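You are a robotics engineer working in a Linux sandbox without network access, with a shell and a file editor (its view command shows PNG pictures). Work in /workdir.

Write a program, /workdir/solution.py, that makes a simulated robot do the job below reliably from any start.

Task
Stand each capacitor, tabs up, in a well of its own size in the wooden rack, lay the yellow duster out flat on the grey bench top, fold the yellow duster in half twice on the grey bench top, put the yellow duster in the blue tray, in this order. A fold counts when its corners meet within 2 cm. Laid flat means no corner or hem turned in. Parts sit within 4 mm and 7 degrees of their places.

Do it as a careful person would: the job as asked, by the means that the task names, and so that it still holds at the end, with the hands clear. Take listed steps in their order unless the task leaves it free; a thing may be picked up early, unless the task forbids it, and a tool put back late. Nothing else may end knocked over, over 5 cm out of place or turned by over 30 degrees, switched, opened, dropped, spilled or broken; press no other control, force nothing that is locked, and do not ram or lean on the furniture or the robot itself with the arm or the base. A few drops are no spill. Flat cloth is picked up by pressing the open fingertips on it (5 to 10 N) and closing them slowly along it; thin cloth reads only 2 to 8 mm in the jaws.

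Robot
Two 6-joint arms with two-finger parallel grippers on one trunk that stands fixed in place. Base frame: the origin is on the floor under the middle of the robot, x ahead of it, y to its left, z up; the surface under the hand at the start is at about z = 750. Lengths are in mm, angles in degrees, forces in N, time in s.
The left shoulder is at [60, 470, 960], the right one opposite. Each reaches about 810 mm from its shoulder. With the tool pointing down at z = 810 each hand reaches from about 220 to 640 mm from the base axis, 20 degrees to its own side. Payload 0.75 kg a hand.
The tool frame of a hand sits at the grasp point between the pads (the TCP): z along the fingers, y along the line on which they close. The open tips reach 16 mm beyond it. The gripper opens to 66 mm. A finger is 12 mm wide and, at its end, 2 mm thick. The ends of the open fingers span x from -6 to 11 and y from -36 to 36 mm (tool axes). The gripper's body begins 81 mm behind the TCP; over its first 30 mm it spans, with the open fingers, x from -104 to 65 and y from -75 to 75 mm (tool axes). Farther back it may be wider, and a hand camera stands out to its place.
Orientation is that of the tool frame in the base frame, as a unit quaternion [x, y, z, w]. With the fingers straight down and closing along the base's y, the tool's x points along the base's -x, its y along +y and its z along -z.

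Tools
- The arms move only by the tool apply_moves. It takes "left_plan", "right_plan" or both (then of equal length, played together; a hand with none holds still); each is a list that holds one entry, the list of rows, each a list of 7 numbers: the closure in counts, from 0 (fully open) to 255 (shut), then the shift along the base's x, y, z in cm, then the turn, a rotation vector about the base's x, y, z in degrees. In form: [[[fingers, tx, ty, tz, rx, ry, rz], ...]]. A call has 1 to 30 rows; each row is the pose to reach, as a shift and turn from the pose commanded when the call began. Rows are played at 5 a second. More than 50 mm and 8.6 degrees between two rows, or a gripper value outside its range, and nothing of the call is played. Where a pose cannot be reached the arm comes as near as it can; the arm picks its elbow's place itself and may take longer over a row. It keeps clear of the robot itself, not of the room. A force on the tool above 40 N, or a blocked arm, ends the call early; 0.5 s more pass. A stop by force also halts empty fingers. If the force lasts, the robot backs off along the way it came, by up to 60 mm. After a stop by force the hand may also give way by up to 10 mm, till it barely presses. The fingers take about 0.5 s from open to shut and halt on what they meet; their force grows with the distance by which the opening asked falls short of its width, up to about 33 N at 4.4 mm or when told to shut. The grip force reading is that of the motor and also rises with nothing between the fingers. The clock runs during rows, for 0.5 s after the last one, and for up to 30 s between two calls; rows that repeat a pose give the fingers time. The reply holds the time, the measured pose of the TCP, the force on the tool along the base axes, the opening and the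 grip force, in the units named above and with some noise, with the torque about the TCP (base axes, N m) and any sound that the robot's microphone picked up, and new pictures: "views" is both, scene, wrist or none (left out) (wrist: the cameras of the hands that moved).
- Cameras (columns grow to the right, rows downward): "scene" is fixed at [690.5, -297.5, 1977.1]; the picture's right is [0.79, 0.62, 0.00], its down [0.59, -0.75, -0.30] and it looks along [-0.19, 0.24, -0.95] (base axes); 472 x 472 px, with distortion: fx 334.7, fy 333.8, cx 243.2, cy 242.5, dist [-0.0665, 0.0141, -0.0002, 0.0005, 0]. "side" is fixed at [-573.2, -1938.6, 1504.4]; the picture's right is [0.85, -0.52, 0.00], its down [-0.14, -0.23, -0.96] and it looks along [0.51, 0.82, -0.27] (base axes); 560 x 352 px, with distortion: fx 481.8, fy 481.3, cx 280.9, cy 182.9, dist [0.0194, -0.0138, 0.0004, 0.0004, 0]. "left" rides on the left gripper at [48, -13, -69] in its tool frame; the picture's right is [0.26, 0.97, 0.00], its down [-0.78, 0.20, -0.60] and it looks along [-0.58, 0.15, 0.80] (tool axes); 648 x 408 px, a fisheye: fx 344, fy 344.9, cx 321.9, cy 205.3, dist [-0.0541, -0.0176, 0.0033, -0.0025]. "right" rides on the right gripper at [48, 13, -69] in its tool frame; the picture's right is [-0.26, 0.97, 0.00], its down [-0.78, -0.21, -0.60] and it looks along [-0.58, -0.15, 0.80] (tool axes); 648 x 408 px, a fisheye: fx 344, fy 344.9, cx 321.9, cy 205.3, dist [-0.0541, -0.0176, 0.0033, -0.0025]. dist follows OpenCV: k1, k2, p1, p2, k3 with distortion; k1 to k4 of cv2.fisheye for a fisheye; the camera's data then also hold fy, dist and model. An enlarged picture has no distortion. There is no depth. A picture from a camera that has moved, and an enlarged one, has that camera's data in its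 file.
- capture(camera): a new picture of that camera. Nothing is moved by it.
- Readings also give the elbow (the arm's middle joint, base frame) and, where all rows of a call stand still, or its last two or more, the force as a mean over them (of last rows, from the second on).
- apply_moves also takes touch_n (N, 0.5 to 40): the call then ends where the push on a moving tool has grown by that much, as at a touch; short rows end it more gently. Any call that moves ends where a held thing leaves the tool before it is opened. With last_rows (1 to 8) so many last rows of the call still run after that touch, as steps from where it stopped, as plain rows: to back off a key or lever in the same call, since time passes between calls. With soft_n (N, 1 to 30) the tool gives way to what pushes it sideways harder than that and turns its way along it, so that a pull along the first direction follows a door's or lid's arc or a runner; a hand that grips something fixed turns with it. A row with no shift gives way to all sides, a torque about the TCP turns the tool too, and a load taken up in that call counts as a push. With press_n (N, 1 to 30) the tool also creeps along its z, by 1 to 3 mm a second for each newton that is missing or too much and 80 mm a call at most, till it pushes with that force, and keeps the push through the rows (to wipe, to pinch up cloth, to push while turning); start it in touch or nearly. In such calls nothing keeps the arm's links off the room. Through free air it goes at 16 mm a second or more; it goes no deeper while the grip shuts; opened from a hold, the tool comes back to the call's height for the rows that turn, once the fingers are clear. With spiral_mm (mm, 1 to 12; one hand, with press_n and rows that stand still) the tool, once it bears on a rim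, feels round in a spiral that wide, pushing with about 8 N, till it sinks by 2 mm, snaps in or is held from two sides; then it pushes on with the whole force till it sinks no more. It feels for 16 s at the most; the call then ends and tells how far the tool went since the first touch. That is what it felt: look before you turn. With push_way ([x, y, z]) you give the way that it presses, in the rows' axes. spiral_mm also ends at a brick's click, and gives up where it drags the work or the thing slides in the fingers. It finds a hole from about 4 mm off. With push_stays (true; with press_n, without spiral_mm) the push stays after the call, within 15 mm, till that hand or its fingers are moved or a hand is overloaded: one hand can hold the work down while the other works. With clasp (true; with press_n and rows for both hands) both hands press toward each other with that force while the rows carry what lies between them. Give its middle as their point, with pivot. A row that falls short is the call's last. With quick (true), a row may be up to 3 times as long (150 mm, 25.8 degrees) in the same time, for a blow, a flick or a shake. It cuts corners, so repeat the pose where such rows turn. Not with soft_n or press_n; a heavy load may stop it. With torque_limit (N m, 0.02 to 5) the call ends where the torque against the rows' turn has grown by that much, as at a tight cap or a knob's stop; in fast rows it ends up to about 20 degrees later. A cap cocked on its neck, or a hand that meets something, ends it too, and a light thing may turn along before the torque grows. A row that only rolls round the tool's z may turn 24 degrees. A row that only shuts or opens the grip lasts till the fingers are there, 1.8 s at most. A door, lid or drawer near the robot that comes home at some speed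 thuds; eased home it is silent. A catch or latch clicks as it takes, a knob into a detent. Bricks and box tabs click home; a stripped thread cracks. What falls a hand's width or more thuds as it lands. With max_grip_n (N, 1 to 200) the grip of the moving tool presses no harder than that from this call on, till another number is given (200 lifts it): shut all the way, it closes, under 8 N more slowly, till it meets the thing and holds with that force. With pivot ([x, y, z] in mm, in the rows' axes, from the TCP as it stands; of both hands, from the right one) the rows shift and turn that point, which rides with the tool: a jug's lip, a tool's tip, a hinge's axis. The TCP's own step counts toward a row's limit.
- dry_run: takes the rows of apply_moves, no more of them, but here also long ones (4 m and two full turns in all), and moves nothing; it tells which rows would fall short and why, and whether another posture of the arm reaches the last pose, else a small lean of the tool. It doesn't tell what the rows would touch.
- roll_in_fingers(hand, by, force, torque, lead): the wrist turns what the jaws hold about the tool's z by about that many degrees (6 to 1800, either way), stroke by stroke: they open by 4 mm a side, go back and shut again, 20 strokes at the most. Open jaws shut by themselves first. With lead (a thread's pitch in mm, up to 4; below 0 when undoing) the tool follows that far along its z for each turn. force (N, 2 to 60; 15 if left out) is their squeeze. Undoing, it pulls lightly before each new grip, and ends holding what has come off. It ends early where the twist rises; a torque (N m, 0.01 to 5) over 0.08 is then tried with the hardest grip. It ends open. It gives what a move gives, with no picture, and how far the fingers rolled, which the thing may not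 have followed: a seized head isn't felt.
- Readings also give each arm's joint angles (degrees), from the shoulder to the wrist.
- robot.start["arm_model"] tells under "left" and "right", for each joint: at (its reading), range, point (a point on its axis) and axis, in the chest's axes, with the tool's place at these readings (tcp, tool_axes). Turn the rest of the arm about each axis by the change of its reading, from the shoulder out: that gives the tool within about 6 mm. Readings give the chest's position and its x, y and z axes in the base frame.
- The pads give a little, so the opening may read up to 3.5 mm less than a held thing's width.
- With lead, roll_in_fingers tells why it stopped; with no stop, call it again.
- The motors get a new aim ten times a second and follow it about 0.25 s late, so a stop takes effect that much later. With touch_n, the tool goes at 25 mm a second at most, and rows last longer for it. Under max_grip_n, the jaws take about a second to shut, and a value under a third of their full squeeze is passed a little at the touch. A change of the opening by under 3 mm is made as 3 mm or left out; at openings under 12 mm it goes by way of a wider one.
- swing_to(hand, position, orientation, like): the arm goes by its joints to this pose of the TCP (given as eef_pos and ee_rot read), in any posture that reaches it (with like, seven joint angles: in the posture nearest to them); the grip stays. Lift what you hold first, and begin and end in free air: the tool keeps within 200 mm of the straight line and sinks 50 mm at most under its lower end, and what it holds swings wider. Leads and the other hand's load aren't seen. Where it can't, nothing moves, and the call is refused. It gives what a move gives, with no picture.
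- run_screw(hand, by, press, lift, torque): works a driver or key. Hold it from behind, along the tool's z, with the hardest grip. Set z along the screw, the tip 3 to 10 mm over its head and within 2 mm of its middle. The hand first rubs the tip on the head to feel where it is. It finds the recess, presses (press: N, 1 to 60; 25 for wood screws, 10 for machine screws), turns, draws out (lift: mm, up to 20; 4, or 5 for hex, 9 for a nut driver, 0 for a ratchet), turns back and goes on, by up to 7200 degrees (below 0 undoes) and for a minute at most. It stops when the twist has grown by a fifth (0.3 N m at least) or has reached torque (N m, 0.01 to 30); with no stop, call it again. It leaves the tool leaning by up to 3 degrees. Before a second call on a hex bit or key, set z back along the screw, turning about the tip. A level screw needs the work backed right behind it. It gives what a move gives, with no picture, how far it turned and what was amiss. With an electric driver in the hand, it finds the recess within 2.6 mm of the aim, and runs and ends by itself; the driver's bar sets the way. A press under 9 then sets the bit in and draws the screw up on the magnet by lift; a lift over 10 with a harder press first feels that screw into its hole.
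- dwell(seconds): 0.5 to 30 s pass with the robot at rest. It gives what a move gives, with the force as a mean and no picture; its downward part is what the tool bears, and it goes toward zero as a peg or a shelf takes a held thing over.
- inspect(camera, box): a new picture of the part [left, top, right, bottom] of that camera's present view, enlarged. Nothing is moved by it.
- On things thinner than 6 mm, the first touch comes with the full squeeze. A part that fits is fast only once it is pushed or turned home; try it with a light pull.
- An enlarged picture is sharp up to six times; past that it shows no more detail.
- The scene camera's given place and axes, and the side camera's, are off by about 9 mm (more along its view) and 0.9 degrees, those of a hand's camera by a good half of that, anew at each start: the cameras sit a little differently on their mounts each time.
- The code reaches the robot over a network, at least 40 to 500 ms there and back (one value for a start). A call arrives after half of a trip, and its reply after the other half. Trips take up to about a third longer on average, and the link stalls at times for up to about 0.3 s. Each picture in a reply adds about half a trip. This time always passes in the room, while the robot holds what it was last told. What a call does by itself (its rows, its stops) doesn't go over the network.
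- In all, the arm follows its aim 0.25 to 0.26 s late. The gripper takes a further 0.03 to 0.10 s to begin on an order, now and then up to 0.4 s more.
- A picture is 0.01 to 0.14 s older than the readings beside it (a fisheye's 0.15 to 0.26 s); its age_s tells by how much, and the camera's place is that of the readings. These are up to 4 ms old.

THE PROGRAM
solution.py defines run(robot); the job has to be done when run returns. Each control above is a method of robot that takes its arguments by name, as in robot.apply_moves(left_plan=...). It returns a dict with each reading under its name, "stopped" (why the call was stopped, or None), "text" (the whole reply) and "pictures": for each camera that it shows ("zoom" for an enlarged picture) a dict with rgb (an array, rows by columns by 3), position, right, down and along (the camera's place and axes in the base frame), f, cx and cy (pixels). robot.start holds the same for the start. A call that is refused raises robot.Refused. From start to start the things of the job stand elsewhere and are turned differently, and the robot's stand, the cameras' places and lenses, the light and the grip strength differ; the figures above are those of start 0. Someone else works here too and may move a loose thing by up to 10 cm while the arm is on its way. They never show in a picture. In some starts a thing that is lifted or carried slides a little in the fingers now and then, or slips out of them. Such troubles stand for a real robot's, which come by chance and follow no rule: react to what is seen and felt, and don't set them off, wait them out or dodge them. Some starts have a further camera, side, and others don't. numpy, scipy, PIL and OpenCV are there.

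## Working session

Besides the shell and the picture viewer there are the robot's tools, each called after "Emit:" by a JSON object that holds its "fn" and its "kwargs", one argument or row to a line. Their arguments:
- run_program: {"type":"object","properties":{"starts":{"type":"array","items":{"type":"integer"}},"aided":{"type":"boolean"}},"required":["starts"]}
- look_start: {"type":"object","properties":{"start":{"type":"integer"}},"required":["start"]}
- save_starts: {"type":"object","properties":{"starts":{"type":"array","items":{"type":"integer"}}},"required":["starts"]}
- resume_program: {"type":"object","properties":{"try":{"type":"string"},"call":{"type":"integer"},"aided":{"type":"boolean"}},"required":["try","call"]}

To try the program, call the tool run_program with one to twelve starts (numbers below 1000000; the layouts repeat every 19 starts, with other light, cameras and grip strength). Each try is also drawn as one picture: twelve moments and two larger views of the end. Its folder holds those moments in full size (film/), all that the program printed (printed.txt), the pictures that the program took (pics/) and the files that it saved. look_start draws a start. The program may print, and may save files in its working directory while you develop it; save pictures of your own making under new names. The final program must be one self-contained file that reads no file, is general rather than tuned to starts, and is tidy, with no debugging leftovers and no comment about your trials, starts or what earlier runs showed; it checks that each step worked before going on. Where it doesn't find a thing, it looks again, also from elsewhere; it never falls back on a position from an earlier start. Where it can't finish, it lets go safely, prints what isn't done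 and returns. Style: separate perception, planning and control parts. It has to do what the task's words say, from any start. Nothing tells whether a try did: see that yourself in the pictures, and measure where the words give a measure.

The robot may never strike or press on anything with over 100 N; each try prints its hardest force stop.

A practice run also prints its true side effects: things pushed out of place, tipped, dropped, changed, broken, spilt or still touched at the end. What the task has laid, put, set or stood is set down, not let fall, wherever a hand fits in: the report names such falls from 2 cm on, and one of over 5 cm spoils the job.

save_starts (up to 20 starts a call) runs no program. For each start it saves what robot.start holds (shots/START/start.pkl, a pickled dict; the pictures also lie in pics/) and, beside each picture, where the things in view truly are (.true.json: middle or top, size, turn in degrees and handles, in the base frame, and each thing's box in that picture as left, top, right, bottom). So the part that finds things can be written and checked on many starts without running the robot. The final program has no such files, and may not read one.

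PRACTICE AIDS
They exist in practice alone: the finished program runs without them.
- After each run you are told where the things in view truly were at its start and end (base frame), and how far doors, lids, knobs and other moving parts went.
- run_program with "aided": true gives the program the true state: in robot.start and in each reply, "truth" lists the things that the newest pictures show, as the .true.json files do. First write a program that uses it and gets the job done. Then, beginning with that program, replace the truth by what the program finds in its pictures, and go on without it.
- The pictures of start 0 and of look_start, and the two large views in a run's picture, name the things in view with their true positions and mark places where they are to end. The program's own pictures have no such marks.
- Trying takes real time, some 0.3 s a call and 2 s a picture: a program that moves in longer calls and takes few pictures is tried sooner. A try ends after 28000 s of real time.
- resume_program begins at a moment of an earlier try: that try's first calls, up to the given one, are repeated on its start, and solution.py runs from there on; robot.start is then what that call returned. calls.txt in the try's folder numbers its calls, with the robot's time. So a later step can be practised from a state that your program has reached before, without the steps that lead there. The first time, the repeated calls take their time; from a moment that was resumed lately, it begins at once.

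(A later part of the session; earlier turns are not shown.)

```bash
cd /workdir && wc -l src/*.py && cat src/a_head.py src/h_control.py
```

```text
    57 src/a_head.py
   295 src/b_geometry.py
   307 src/c_perception.py
   171 src/d_capacitors.py
   242 src/e_duster.py
    92 src/f_calibration.py
   262 src/g_planning.py
   362 src/gb_duster_plans.py
   284 src/h_control.py
   120 src/j_survey.py
   185 src/k_racking.py
   302 src/l_spreading.py
    76 src/m_folding.py
  2755 total
"""Rack the capacitors, lay the duster out flat, fold it twice and put it in the tray.

Parts of this file: geometry, perception, calibration, planning, control, and the job itself.
Lengths are in mm. Angles are in radians unless a name or a comment says degrees. Poses are 4 x 4 matrices.
"""
import copy
import itertools
from dataclasses import dataclass, field, replace

import cv2
import numpy as np
from scipy import ndimage
from scipy.optimize import least_squares
from scipy.spatial import cKDTree
from scipy.spatial.transform import Rotation

BENCH_Z = 750.0
BENCH_SIZE = np.array([680.0, 1040.0])
WALL_GAP = 15.0                              # between the bench's left edge and the wall
RACK_SIZE = np.array([230.0, 130.0, 28.0])
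RACK_TOP_Z = BENCH_Z + RACK_SIZE[2]
LABEL_SIZE, LABEL_Y = (26.0, 9.0), -55.6     # the coloured mark before each pair of wells
WELL_DEPTH = 20.0
WELL_PLAY = 0.3                              # a well's radius less that of its capacitor
TRAY_SIZE = np.array([280.0, 230.0, 30.0])
TRAY_FLOOR_Z = BENCH_Z + 4.0
CARD_SIZE = np.array([193.0, 420.0, 265.0])  # the instruction card, which stands like a tent
CARD_RIDGE = 135.0                           # behind its front foot
DUSTER_SIZE = np.array([392.0, 294.0])
CHECK, STRIPE = 48.7, 8.0                    # the duster's pattern: each check has a stripe along two of its sides
CLOTH_Z = BENCH_Z + 1.5
TAB_HEIGHT = 9.0
TIP_REACH = 16.0                             # of the fingertips beyond the TCP
FULL_OPENING = 66.0
PAD = np.array([2.0, 0.0, 8.0])              # where the fingers bear on a rigid thing, in the tool frame
TIP = np.array([2.0, 0.0, TIP_REACH])        # between the fingers' ends, in the tool frame
AHEAD, RIGHTWARD, UP = np.diag([1.0, -1.0, 1.0])


@dataclass(frozen=True)
class Kind:
    """A size of capacitor, and the place of its two wells along the rack."""
    name: str
    radius: float
    height: float
    lid: float                               # radius of the dark disc that bears the tabs
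    well_x: float


KINDS = (Kind('blue', 12.5, 55.0, 10.2, -87.5), Kind('white', 15.0, 62.0, 12.7, -33.5),
         Kind('silver', 17.5, 70.0, 15.2, 24.5), Kind('black', 20.0, 76.7, 20.0, 86.5))
WELLS = tuple((kind, np.array([kind.well_x, y, 0.0])) for kind in KINDS for y in (35.5, -22.5))


class Trouble(Exception):
    """A step could not be done."""



# ======================================================================================================
# Control
# ======================================================================================================

ROW_TIME, MOST_ROWS = 0.2, 30
ROW_SHIFT, ROW_TURN = 48.0, np.radians(8.3)
STIFFNESS = np.array([43.0, 265.0, 227.0, 10.0, 37.0, 10.4])  # of the joints, in N m per radian


class Friction:
    """Learns how far from its aim each joint comes to rest: it sags under its load and drags against its motion."""

    def __init__(self):
        # For each joint, in degrees: offset, sag per N m, drag, drag per N m.
        self.terms = np.array([[0, 0, 0.12, 0], [0, 0.11, 0.2, 0.075], [0, 0.05, 0.15, 0.06]] + [[0, 0, 0.25, 0]] * 3)
        self.spread = np.tile(np.diag(np.array([0.15, 0.04, 0.1, 0.02]) ** 2), (6, 1, 1))

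    @staticmethod
    def _factors(torques, ways):
        return np.stack([np.ones(6), torques, -ways, -ways * np.abs(torques)], 1)

    def lag(self, torques, ways):
        return np.radians(np.sum(self._factors(torques, ways) * self.terms, 1))

    def learn(self, torques, ways, lag, travel):
        """Takes in the lag of those joints that came to rest after moving."""
        misses = np.degrees(lag - self.lag(torques, ways))
        for i, factors in enumerate(self._factors(torques, ways)):
            if abs(ways[i]) > 0.9 and abs(misses[i]) < 1.5:
                self.spread[i] += np.diag([1.0, 0, 0.3, 0]) * (0.02 + 0.002 * min(np.degrees(travel), 30)) ** 2
                gain = self.spread[i] @ factors / (factors @ self.spread[i] @ factors + 0.06 ** 2)
                self.terms[i] += gain * misses[i]
                self.terms[i, 2:] = np.maximum(self.terms[i, 2:], 0.0)
                self.spread[i] -= np.outer(gain, factors @ self.spread[i])

    def expect_new_load(self):
        self.spread[:, 0, 0] += np.array([0, 0.3, 0.2, 0.1, 0.2, 0]) ** 2


class Arm:
    """What is known of one arm: its readings, the pose that it was last told, and its grip."""

    def __init__(self, side, start):
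        self.side = side
        self.model, self.friction = ArmModel(side, start), Friction()
        self.frame = View(start['pictures'][side])
        self.bench_colour = bench_colour(self.frame)
        self.command, self.guessed = None, False
        self.closure = 0.0
        self.read(start)

    def read(self, reply):
        joints = np.radians(np.array(reply[self.side + '_joint angles'])[Chain.JOINTS])
        pose, jacobian, _ = self.model.chain.forward(joints)
        miss, shifts = reply[self.side + '_eef_pos'] - pose[:3, 3], jacobian[:3]
        self.joints = joints + shifts.T @ np.linalg.solve(shifts @ shifts.T + 150 ** 2 * np.eye(3), miss)
        self.opening = reply[self.side + '_gripper_width']
        self.grip_force = reply[self.side + '_gripper_force']

    @property
    def pose(self):
        return self.model.tool(self.joints)

    @property
    def position(self):
        return self.pose[:3, 3]

    @property
    def tip(self):
        return carry(self.pose, TIP)

    @property
    def sign(self):
        """The way along y to this arm's own side."""
        return 1 if self.side == 'left' else -1

    def joints_along(self, poses):
        track, joints = [], self.joints
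        least = min(np.radians(1), self.model.chain.margin(joints) - np.radians(0.5))
        for pose in poses:
            joints = self.model.joints_for(pose, joints)
            if joints is None or self.model.chain.margin(joints) < least:
                raise Trouble(f'the {self.side} arm does not reach {np.round(pose[:3, 3])}')
            track.append(joints)
        return np.array(track)

    def aims_along(self, track):
        """Joint aims that make up for sag and drag, and the way in which each joint moves last."""
        aims, ways, former = [], np.zeros(6), self.joints
        for joints in track:
            step = joints - former
            ways = np.where(np.abs(step) > np.radians(0.015), np.sign(step), ways)
            former = np.where(np.abs(step) > np.radians(0.015), joints, former)
            aims.append(joints - self.friction.lag(self.model.chain.weight_torques(joints), ways))
        return aims, ways

    def resting_aim(self, joints):
        """The aim under which the joints stay where they are without creeping."""
        return joints - self.friction.lag(self.model.chain.weight_torques(joints), np.zeros(6))

    def pressing_aim(self, joints, force):
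        """The aim under which the fingertips, held up at these joints, press down with this force."""
        pose, jacobian, _ = self.model.chain.forward(joints)
        torques = -force * (jacobian[:3].T + np.cross(jacobian[3:].T, pose[:3, :3] @ TIP)) @ UP / 1000
        lag = self.friction.lag(self.model.chain.weight_torques(joints), np.clip(torques / 0.3, -1, 1))
        return joints + torques / STIFFNESS - lag

    def row(self, command, closure):
        swing = turn_vector(command[:3, :3] @ self.command[:3, :3].T)
        return [float(value) for value in np.r_[closure, (command[:3, 3] - self.command[:3, 3]) / 10, np.degrees(swing)]]


def closure_for(opening):
    return float(np.clip(255 * (1 - opening / FULL_OPENING), 0, 255))


def separation(first, second):
    """Distance and angle between two poses."""
    return np.linalg.norm(first[:3, 3] - second[:3, 3]), np.linalg.norm(turn_vector(first[:3, :3] @ second[:3, :3].T))


def timed_rows(routes, speed, spin):
    """The poses, row by row, along routes of equally many poses, played together with a gentle start and end."""
    legs = np.array([[separation(a, b) for a, b in zip(route, route[1:])] for route in routes]).max(0)
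    ends = np.r_[0, np.cumsum(np.maximum(legs[:, 0] / speed, np.degrees(legs[:, 1]) / spin) + 1e-6)]
    count = int(np.ceil(ends[-1] / ROW_TIME + (0.9 if ends[-1] > 0.05 else 0)))
    paces = np.minimum(1.0, np.minimum(np.arange(1, count + 1), np.arange(count, 0, -1)) / 2)
    marks = np.interp(np.cumsum(paces) / paces.sum() * ends[-1], ends, np.arange(len(ends)))
    spots = [(min(int(mark), len(legs) - 1), mark - min(int(mark), len(legs) - 1)) for mark in marks]
    return [[blend(route[leg], route[leg + 1], share) for leg, share in spots] for route in routes]


def within_row_limits(starts, commands):
    """The rows of commands for several arms, with more put in wherever a step would be too long."""
    rows, former = [], starts
    for row in zip(*commands):
        steps = np.array([separation(a, b) for a, b in zip(former, row)]) / (ROW_SHIFT, ROW_TURN)
        parts = int(steps.max()) + 1
        rows += [[blend(a, b, (i + 1) / parts) for a, b in zip(former, row)] for i in range(parts)]
        former = row
    return rows


class Rig:
    """The robot's two arms and its cameras. Poses are true ones, as far as the arms' models know."""

    def __init__(self, robot):
        self.robot = robot
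        self.left, self.right = self.arms = tuple(Arm(side, robot.start) for side in ('left', 'right'))
        scene = View(robot.start['pictures']['scene'])
        self.scene_pose, self.scene_given, self.scene_colour = scene.pose, scene.pose, bench_colour(scene)
        self.scene_frame = scene

    def other(self, arm):
        return self.right if arm is self.left else self.left

    def _call(self, control, **arguments):
        reply = getattr(self.robot, control)(**arguments)
        if 'left_joint angles' in reply:
            for arm in self.arms:
                arm.read(reply)
        return reply

    def _swing(self, arm, joints):
        command = arm.model.chain.pose(arm.resting_aim(joints))
        reply = self._call('swing_to', hand=arm.side, position=command[:3, 3].tolist(),
                           orientation=Rotation.from_matrix(command[:3, :3]).as_quat().tolist(),
                           like=np.insert(np.degrees(joints), 2, 0.0).tolist())
        arm.command, arm.guessed = None if reply['stopped'] else command, False

    def know_command(self, arm):
        """Rows count from the pose last told, which a stop or a press changes; a swing on the spot sets it anew."""
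        for _ in range(3):
            if arm.command is None or arm.guessed:
                try:
                    self._swing(arm, arm.joints)
                except self.robot.Refused:        # too near to the other hand: a guess has to do till they are apart
                    if arm.command is None:
                        arm.command, arm.guessed = arm.model.chain.pose(arm.resting_aim(arm.joints)), True
                    return
        if arm.command is None:
            raise Trouble(f'the {arm.side} arm is held up')

    def _play(self, arms, rows, closures=None, **options):
        """Plays rows of commands; gives the last reply."""
        calls = -(-len(rows) // MOST_ROWS)
        for part in np.array_split(np.arange(len(rows)), calls):
            plans = {arm.side + '_plan': [[arm.row(rows[k][i], arm.closure if closures is None else closures[k][i])
                                           for k in part]] for i, arm in enumerate(arms)}
            reply = self._call('apply_moves', **plans, **options)
            for i, arm in enumerate(arms):
                arm.command = None if reply['stopped'] else rows[part[-1]][i]
            if reply['stopped']:
                break
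        return reply

    def move(self, routes, speed=160.0, spin=36.0, free=True):
        """Takes each arm through its list of poses; with `free` nothing is to hold the hands back."""
        arms = list(routes)
        for arm in arms:
            self.know_command(arm)
        timed = timed_rows([[arm.pose] + list(routes[arm]) for arm in arms], speed, spin)
        tracks = [arm.joints_along(poses) for arm, poses in zip(arms, timed)]
        plans = [arm.aims_along(track) for arm, track in zip(arms, tracks)]
        commands = [[arm.model.chain.pose(aim) for aim in aims + [aims[-1], arm.resting_aim(track[-1])]]
                    for arm, track, (aims, _) in zip(arms, tracks, plans)]
        before = [arm.joints for arm in arms]
        reply = self._play(arms, within_row_limits([arm.command for arm in arms], commands))
        if reply['stopped']:
            raise Trouble(reply['stopped'])
        for arm, track, (aims, ways), was in zip(arms, tracks, plans, before):
            if np.abs(arm.joints - track[-1]).max() > np.radians(1.4 if free else 4.0):
                arm.command = None                # the robot has changed the order, to keep clear of itself
            elif free:
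                moved = np.abs(arm.joints - was) > np.radians(0.08)
                arm.friction.learn(arm.model.chain.weight_torques(arm.joints), ways * moved,
                                   arm.joints - aims[-1], np.abs(track[-1] - was).max())

    def go(self, arm, *poses, **manner):
        self.move({arm: poses}, **manner)

    def settle(self, arm, pose, tolerance=0.5, tries=4):
        """Corrects the hand's pose till it is within `tolerance` mm."""
        for _ in range(tries):
            distance, angle = separation(arm.pose, pose)
            if distance + 60 * angle < tolerance:
                return
            self.go(arm, pose, speed=60)

    def press(self, routes, forces, openings=None):
        """Takes the fingertips through these poses, one to a row, pressing down with this force, or with a force each.

        `openings` holds the grips' opening for each row, or an opening each.
        """
        arms = list(routes)
        for arm in arms:
            self.know_command(arm)
        commands = [[arm.model.chain.pose(arm.pressing_aim(joints, force)) for joints in arm.joints_along(routes[arm])]
                    for arm, force in zip(arms, np.broadcast_to(forces, len(arms)))]
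        rows = within_row_limits([arm.command for arm in arms], commands)
        closures = [[arm.closure for arm in arms]] * len(rows)
        if openings is not None:
            closures[-len(openings):] = [[closure_for(each) for each in np.broadcast_to(row, len(arms))] for row in openings]
        for arm, closure in zip(arms, closures[-1]):
            arm.closure = closure
        return self._play(arms, rows, closures)

    def grip(self, openings, rows=1, **options):
        """Sets the openings of the hands, which stand still, over so many rows."""
        arms = list(openings)
        for arm in arms:
            self.know_command(arm)
        closures = np.linspace([arm.closure for arm in arms], [closure_for(openings[arm]) for arm in arms], rows + 1)[1:]
        for arm, closure in zip(arms, closures[-1]):
            arm.closure = closure
        self._play(arms, [[arm.command for arm in arms]] * rows, closures, **options)

    def look(self, arm, points=None):
        """A picture from a hand's camera, enlarged round `points` if they are given."""
        if points is None:
            view = View(self._call('capture', camera=arm.side)['pictures'][arm.side])
            arm.bench_colour = bench_colour(view, arm.bench_colour)
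            arm.joints = arm.model.joints_behind(view, arm.joints)
            pose = arm.pose @ arm.model.seat
        else:
            box = arm.frame.placed(arm.pose @ arm.model.seat).box_round(points)
            view = View(self._call('inspect', camera=arm.side, box=box)['pictures']['zoom'])
            arm.bench_colour = bench_colour(view, arm.bench_colour)
            pose = arm.pose @ arm.model.seat @ inverse(arm.model.chain.pose(arm.joints) @ arm.model.mount) @ view.pose
        view.rgb *= GREY / arm.bench_colour
        return view.placed(pose)

    def overview(self, points=None):
        """A picture from the scene camera, enlarged round `points` if they are given."""
        if points is None:
            view = View(self._call('capture', camera='scene')['pictures']['scene'])
        else:
            box = self.scene_frame.placed(self.scene_pose).box_round(points)
            view = View(self._call('inspect', camera='scene', box=box)['pictures']['zoom'])
        self.scene_colour = bench_colour(view, self.scene_colour)
        view.rgb *= GREY / self.scene_colour
        return view.placed(self.scene_pose @ inverse(self.scene_given) @ view.pose)
```

```bash
cd /workdir && cat src/l_spreading.py src/m_folding.py
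```

```text
# ======================================================================================================
# The job: looking at the duster, and what the fingers do on it
# ======================================================================================================

def look_at_duster(rig, room, level=CLOTH_Z, view=None):
    """The duster's footprint from the scene camera; the hands' cameras fill in what their arms hide."""
    def masked(view, hidden):
        return view, hidden | view.covered_by(np.vstack([rack_points(room.rack, 2), at_height(rack_points(room.rack, 2), BENCH_Z)]))

    view = view or rig.overview()
    whole = Footprint([masked(view, hidden_by_arms(rig, view))], Grid(at_level(room.bench, level), BENCH_SIZE + (60, 0), 3.0))
    if not whole.cloth.any():
        raise Trouble('the duster is not in sight')
    low, high = whole.points.min(0) - 45, whole.points.max(0) + 45
    grid = Grid(make_pose((low + high) / 2), high - low, 1.0)
    view = rig.overview(np.vstack(whole.outlines)[:, None] + circle(25, 8)[0])
    pictures = [masked(view, hidden_by_arms(rig, view))]
    footprint = Footprint(pictures, grid)
    if len(footprint.unseen_border()) > 20:
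        footprint = Footprint(pictures + [masked(*hand_view(rig, arm)) for arm in rig.arms], grid)
    return footprint


def holds_cloth(arm):
    return arm.closure == closure_for(0) and arm.opening > 0.9


def check_holds(*arms):
    if not all(holds_cloth(arm) for arm in arms):
        raise Trouble('the duster is not in the fingers')


def carry_duster(rig, routes, speed=150.0):
    rig.move(routes, speed=speed, spin=40.0, free=False)
    check_holds(*routes)


def high_pose(arm, pose, height=TRAVEL_Z):
    """The pose above this one from which an empty hand passes over everything."""
    tip = carry(pose, TIP)
    high = within_reach(arm.model, at_height(tip, max(height, tip[2])), pose[:3, :3])
    return pose if high is None else high


def go_empty(rig, goals):
    """Takes empty hands to these poses, over the things on the bench."""
    rig.move({arm: [high_pose(arm, arm.pose), *joint_route(arm, high_pose(arm, arm.pose), high_pose(arm, pose)), pose]
              for arm, pose in goals.items()}, speed=220.0, spin=55.0)


def stand_back(rig, *arms):
    for arm in arms or rig.arms:
        arm.closure = min(arm.closure, closure_for(30))
    go_empty(rig, {arm: resting_pose(arm.side) for arm in arms or rig.arms})


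def look_afresh(rig, room, level=CLOTH_Z):
    """Takes the hands out of the way, follows the tray and the rack if these have been moved, and finds the duster."""
    stand_back(rig)
    view = rig.overview()
    follow_furniture(rig, room, view)
    return look_at_duster(rig, room, level, view)


def hover(rig, touches):
    for touch in touches:
        touch.arm.closure = closure_for(touch.opening)
    go_empty(rig, {touch.arm: touch.hover() for touch in touches})


def aim(rig, touches, footprint, window=80):
    """Takes the hands over their places, and corrects these by their own cameras; tells if the duster is still there."""
    hover(rig, touches)
    for touch in touches:
        drift = footprint.drift(*hand_view(rig, touch.arm), touch.point, window)
        if drift is None:
            return False
        touch.point = touch.point + drift
    return True


def press_on(rig, touches, force):
    rig.move({touch.arm: [touch.pose(15), touch.pose(4)] for touch in touches}, speed=80, free=False)
    rig.press({touch.arm: [touch.pose()] * 3 for touch in touches}, force)


def slide_along(rig, touches, shares, force, openings=None):
    return rig.press({touch.arm: [touch.pose(0, share) for share in shares] for touch in touches}, force, openings)


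def pinch_up(rig, touches, force):
    """Presses the open fingertips on the duster, closes them slowly along it, and lifts the pleats a little."""
    press_on(rig, touches, force)
    rows = np.outer(np.linspace(1, 0, 9)[1:], [touch.opening for touch in touches])
    for _ in range(4):                       # a call ends early when the cloth gives way between the fingers
        rows = rows[min(len(rows) - 1, np.sum(rows.max(1) > max(touch.arm.opening for touch in touches) - 2)):]
        if not slide_along(rig, touches, ramp(-rows[:, 0], -touches[0].opening, -18), force, rows)['stopped']:
            break
    for lighter in (2, -1):
        slide_along(rig, touches, [1] * 3, lighter)
    carry_duster(rig, {touch.arm: [touch.pose(12, 1)] for touch in touches}, speed=30)


def lift_off(rig, *arms):
    rig.move({arm: [high_pose(arm, shifted(arm.pose, 22 * (UP - arm.pose[:3, 2])), 0.0)] for arm in arms}, speed=100, free=False)


def open_pleats(rig, touches):
    """Sets the pleats down, and opens the pressed fingers to draw them flat."""
    press_on(rig, touches, 4)
    opening = touches[0].opening
    slide_along(rig, touches, np.r_[np.linspace(0, 1, 7)[1:], 1, 1], 4, np.r_[np.linspace(8, opening, 6)[1:], [opening] * 3])
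    rig.press({touch.arm: [touch.arm.pose] * 2 for touch in touches}, 0)
    lift_off(rig, *(touch.arm for touch in touches))


def drag(rig, touches):
    """Slides the duster along under the pressed fingertips."""
    hover(rig, touches)
    press_on(rig, touches, 2)
    rows = int(max(np.linalg.norm(touch.slide) for touch in touches) / 9) + 2
    slide_along(rig, touches, np.r_[np.linspace(0, 1, rows)[1:], 1, 1], 2)
    lift_off(rig, *(touch.arm for touch in touches))


def release(rig, *arms):
    rig.grip({arm: 30.0 for arm in arms})
    lift_off(rig, *arms)


# ======================================================================================================
# The job: laying the duster out flat
# ======================================================================================================

def hang_up(rig, room, arm):
    """Lifts the duster by one hand till it hangs free, while the other one makes ready below."""
    other, pose = rig.other(arm), hanging_pose(room, arm)
    other.closure = 0.0
    start = high_pose(arm, arm.pose, 900.0)
    carry_duster(rig, {arm: [start, *joint_route(arm, start, pose)]}, speed=180)
    go_empty(rig, {other: side_views(room, other, arm.tip - 430 * UP)[0]})


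def look_at_hang(rig, room, holder):
    """The free hand looks at the hanging duster from several sides; gives its silhouettes and its lowest tip."""
    arm, tip = rig.other(holder), holder.tip - 430 * UP
    for _ in range(2):
        silhouettes, poses = [], side_views(room, arm, tip)
        for pose in min((poses, poses[::-1]), key=lambda order: separation(order[0], arm.pose)[1]):
            rig.go(arm, pose, speed=200, spin=45)
            silhouettes.append(Silhouette(*hand_view(rig, arm), holder.tip))
        tip, former = lowest_tip(silhouettes, holder.tip), tip
        if tip[2] < former[2] + 60:
            break
    return silhouettes, tip


def take_lowest_corner(rig, room, holder):
    """The free hand grips the corner that hangs lowest; after a miss it comes from another side."""
    arm, tried = rig.other(holder), []
    for _ in range(3):
        grips = lowest_grips(room, arm, *look_at_hang(rig, room, holder))
        if not grips:
            break
        point, yaw = min(grips, key=lambda grip: any(abs(grip[1] - former) < 20 for former in tried))
        rig.go(arm, level_hand(arm, point, 100, yaw), speed=200, spin=45)
        rig.go(arm, level_hand(arm, point, -5, yaw), speed=90)
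        rig.grip({arm: 0.0})
        if holds_cloth(arm):
            return
        arm.closure = 0.0
        tried.append(yaw)
        rig.go(arm, level_hand(arm, point, 130, yaw))
    raise Trouble('the fingers miss the lowest corner')


def hold_level(rig, room, holder, x, z, yaws):
    """Brings the two hands, one above the other, to the same height, with the duster just slack between them."""
    arms, middle = rig.arms, lane(room)[1] + 20
    span = 0.93 * np.linalg.norm(holder.tip - rig.other(holder).tip)
    half_way = {arm: np.r_[x - 40, middle + arm.sign * 0.35 * span, z + 70 + (0.33 if arm is holder else -0.33) * span,
                           -75 * arm.sign, 65] for arm in arms}
    stops = [[np.r_[arm.tip, degrees_of(arm.pose[:3, 2]), 85] for arm in arms], [half_way[arm] for arm in arms],
             [np.r_[x, middle + arm.sign * span / 2, z, yaw, 35] for arm, yaw in zip(arms, yaws)]]
    carry_duster(rig, pair_routes(room, arms, stops))
    return span


def hold_by_diagonal(rig, room, holder):
    """Passes the duster from hand to hand till they hold opposite corners; gives the upper hand, and how often it was passed."""
    for passes in range(5):
        hang_up(rig, room, holder)
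        take_lowest_corner(rig, room, holder)
        if np.linalg.norm(rig.left.tip - rig.right.tip) > 0.85 * np.hypot(*DUSTER_SIZE):
            return holder, passes
        hold_level(rig, room, holder, lane(room)[0] + 140, 1100.0, (-55, 55))
        rig.grip({holder: FULL_OPENING})
        rig.go(holder, shifted(holder.pose, (0, 120 * holder.sign, 30)))
        holder = rig.other(holder)
    raise Trouble('the duster does not hang out')


def lay_from_diagonal(rig, room, holder, keeper):
    """Lays the duster down as two triangles whose tips trail; gives the pinch for one of these, and the footprint."""
    near, middle = lane(room)
    yaws = [(10 if arm is keeper else -55) * arm.sign for arm in rig.arms]
    span = hold_level(rig, room, holder, near + 220, 1060.0, yaws)
    right = middle - (235 if keeper is rig.left else 205)
    path = ((220, 1060, 35), (310, 1010, 35), (290, 950, 30), (190, 880, 20), (90, 815, 10), (20, 775, 5))
    carry_duster(rig, pair_routes(room, rig.arms, [
        [(near + x, right + (arm is rig.left) * span, z, yaw, lean) for arm, yaw in zip(rig.arms, yaws)] for x, z, lean in path]))
    footprint = look_at_duster(rig, room)
    touch = apex_touch(room, rig.arms, footprint, keeper)
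    if touch is None:
        raise Trouble('no third corner of the duster lies open')
    return touch, footprint


def raise_edge(rig, room):
    """Lifts the duster by the short edge between the hands till it hangs free."""
    (near, middle), (left, right) = lane(room), rig.arms
    centre, yaw = (left.tip + right.tip) / 2, degrees_of(left.tip - right.tip) - 90
    start = [np.r_[arm.tip + 30 * UP, degrees_of(arm.pose[:3, 1]) - 90, 25] for arm in rig.arms]
    stops = [start, abreast(*centre[:2], 880, 35, 0.7 * yaw), abreast(near + 140, middle, 1060, 55, 0.1 * yaw),
             abreast(near + 12, middle, 1150, 70)]
    carry_duster(rig, pair_routes(room, rig.arms, stops))


def lay_away(rig, room):
    """Lays the hanging duster out away from the robot, after a stroke over the bench that unrolls its free corners."""
    near, middle = lane(room)

    def along(*path):
        return pair_routes(room, rig.arms, [abreast(near + x, middle, z, lean) for x, z, lean in path])

    carry_duster(rig, along((12, 1150, 70), (30, 1110, 70), (110, 1050, 70), (330, 1030, 70), (300, 1100, 72), (240, 1150, 72), (12, 1150, 70)), 200)
    touches = far_edge_touches(room, rig.arms)
    end = touches[0].point[0] - near
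    carry_duster(rig, along((12, 1150, 70), (22, 1118, 70), (52, 1080, 70), (end - 170, 945, 60), (end - 45, 810, 42), (end - 10, 775, 38)), 130)
    open_pleats(rig, touches)
    drag(rig, smoothing_touches(room, rig.arms, look_afresh(rig, room)))


def take_by_short_edge(rig, room, footprint):
    """Gets from any heap to a pleat in each hand, at the two ends of a short edge.

    Only a pleat that was pinched on a flat corner lets that corner lie flat again, so it takes two such.
    """
    touch = first_touch(room, rig.arms, footprint)
    hover(rig, [touch])
    pinch_up(rig, [touch], 7)
    for lays in range(5):
        holder, passes = hold_by_diagonal(rig, room, touch.arm)
        keeper = holder if lays > 0 and passes == 0 else None
        touch, footprint = lay_from_diagonal(rig, room, holder, keeper)
        other = rig.other(touch.arm)
        release(rig, *([touch.arm] if other is keeper else rig.arms))
        if other is not keeper:
            stand_back(rig, other)
        if not aim(rig, [touch], footprint):
            raise Trouble('the duster is not where it was')
        pinch_up(rig, [touch], 7)
        if other is keeper:
            return
    raise Trouble('the duster does not open out')


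def put_down(rig, room):
    """Lets the duster down on the bench anyhow, if a hand holds it."""
    holder = max(filter(holds_cloth, rig.arms), key=lambda arm: arm.tip[2], default=None)
    if holder is not None:
        other, (near, middle), sign = rig.other(holder), lane(room), holder.sign
        rig.grip({other: FULL_OPENING})
        stand_back(rig, other)
        route = single_route(room, holder, [(near + 240, middle - 70 * sign, 1220, -50 * sign, 60),
                                            (near + 45, middle + 100 * sign, 775, -50 * sign, 10)])
        start = high_pose(holder, holder.pose, 900.0)
        rig.move({holder: [start, *joint_route(holder, start, route[0]), *route]}, free=False)
        release(rig, holder)


def lay_out_flat(rig, room):
    for attempt in range(8):
        try:
            put_down(rig, room)
            footprint = look_afresh(rig, room)
            if lies_flat(footprint):
                return
            touches = far_corner_touches(room, rig.arms, footprint) if attempt % 3 else None
            if touches is None:
                take_by_short_edge(rig, room, footprint)
            elif aim(rig, touches, footprint):
                pinch_up(rig, touches, 7)
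            else:
                continue
            raise_edge(rig, room)
            lay_away(rig, room)
        except Trouble as trouble:
            print(f'Taking the duster up anew: {trouble}.')
    raise Trouble('the duster does not lie flat')


# ======================================================================================================
# The job: folding the duster, and putting it away
# ======================================================================================================

TWO_LAYERS = 2.9                             # the least opening of fingers that hold a pleat of two layers
FOLDED_Z = CLOTH_Z + 7.0


def aim_as_planned(rig, room, plan, lies_right, level=CLOTH_Z):
    """Sees that the duster lies right and takes the hands over their places, anew if it is moved meanwhile."""
    for _ in range(4):
        footprint = look_afresh(rig, room, level)
        if not lies_right(footprint):
            raise Trouble('its outline is not as it should be')
        touches = plan(room, rig.arms, footprint)
        if aim(rig, touches, footprint):
            return touches
    raise Trouble('the hands do not see the duster where it should be')


def fold_away(rig, room):
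    """Lifts the duster by the middles of its long edges, and lays the halves down together, away from the robot."""
    touches = aim_as_planned(rig, room, first_fold_touches, lies_flat)
    rise, lay = first_fold_routes(room, touches)
    pinch_up(rig, touches, 9)
    carry_duster(rig, rise, 110)
    carry_duster(rig, lay, 110)
    release(rig, *rig.arms)


def fold_rightward(rig, room):
    """Lifts the halved duster by the middles of its crease and its open edge, and lays it down toward the tray."""
    touches = aim_as_planned(rig, room, second_fold_touches, lies_halved)
    rise, lay = second_fold_routes(room, touches)
    pinch_up(rig, touches, (11, 9))
    if rig.right.opening < TWO_LAYERS:
        raise Trouble('the fingers have missed the lower layer')
    carry_duster(rig, rise, 110)
    carry_duster(rig, lay, 100)
    release(rig, *rig.arms)


def draw_into_tray(rig, room):
    """Draws the folded duster into the tray; if it slips from the fingers on the way, it is gripped again."""
    arm = rig.right
    for play in (0.0, 15.0, 15.0):
        touches = aim_as_planned(rig, room, crease_touches, lambda footprint: lies_quartered(footprint, play), FOLDED_Z)
        route = tray_route(room, touches[0])
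        try:
            pinch_up(rig, touches, 9)
            carry_duster(rig, {arm: route}, 110)
        except Trouble as trouble:
            if holds_cloth(arm):
                raise
            print(f'Gripping the folded duster again: {trouble}.')
        rig.grip({arm: 20.0})
        lift_off(rig, arm)
        footprint = look_afresh(rig, room, FOLDED_Z + TRAY_FLOOR_Z - BENCH_Z)
        if room.in_tray(footprint.points, margin=4).all() and lies_quartered(footprint, 10):
            return
    raise Trouble('it does not come to lie in the tray')


def fold_and_stow(rig, room):
    """Lays the duster out, folds it twice and puts it in the tray; if it comes out wrong, all that is done anew."""
    for _ in range(6):
        lay_out_flat(rig, room)
        try:
            fold_away(rig, room)
            fold_rightward(rig, room)
            return draw_into_tray(rig, room)
        except Trouble as trouble:
            print(f'Laying the duster out anew: {trouble}.')
    raise Trouble('the duster does not fold neatly')
```

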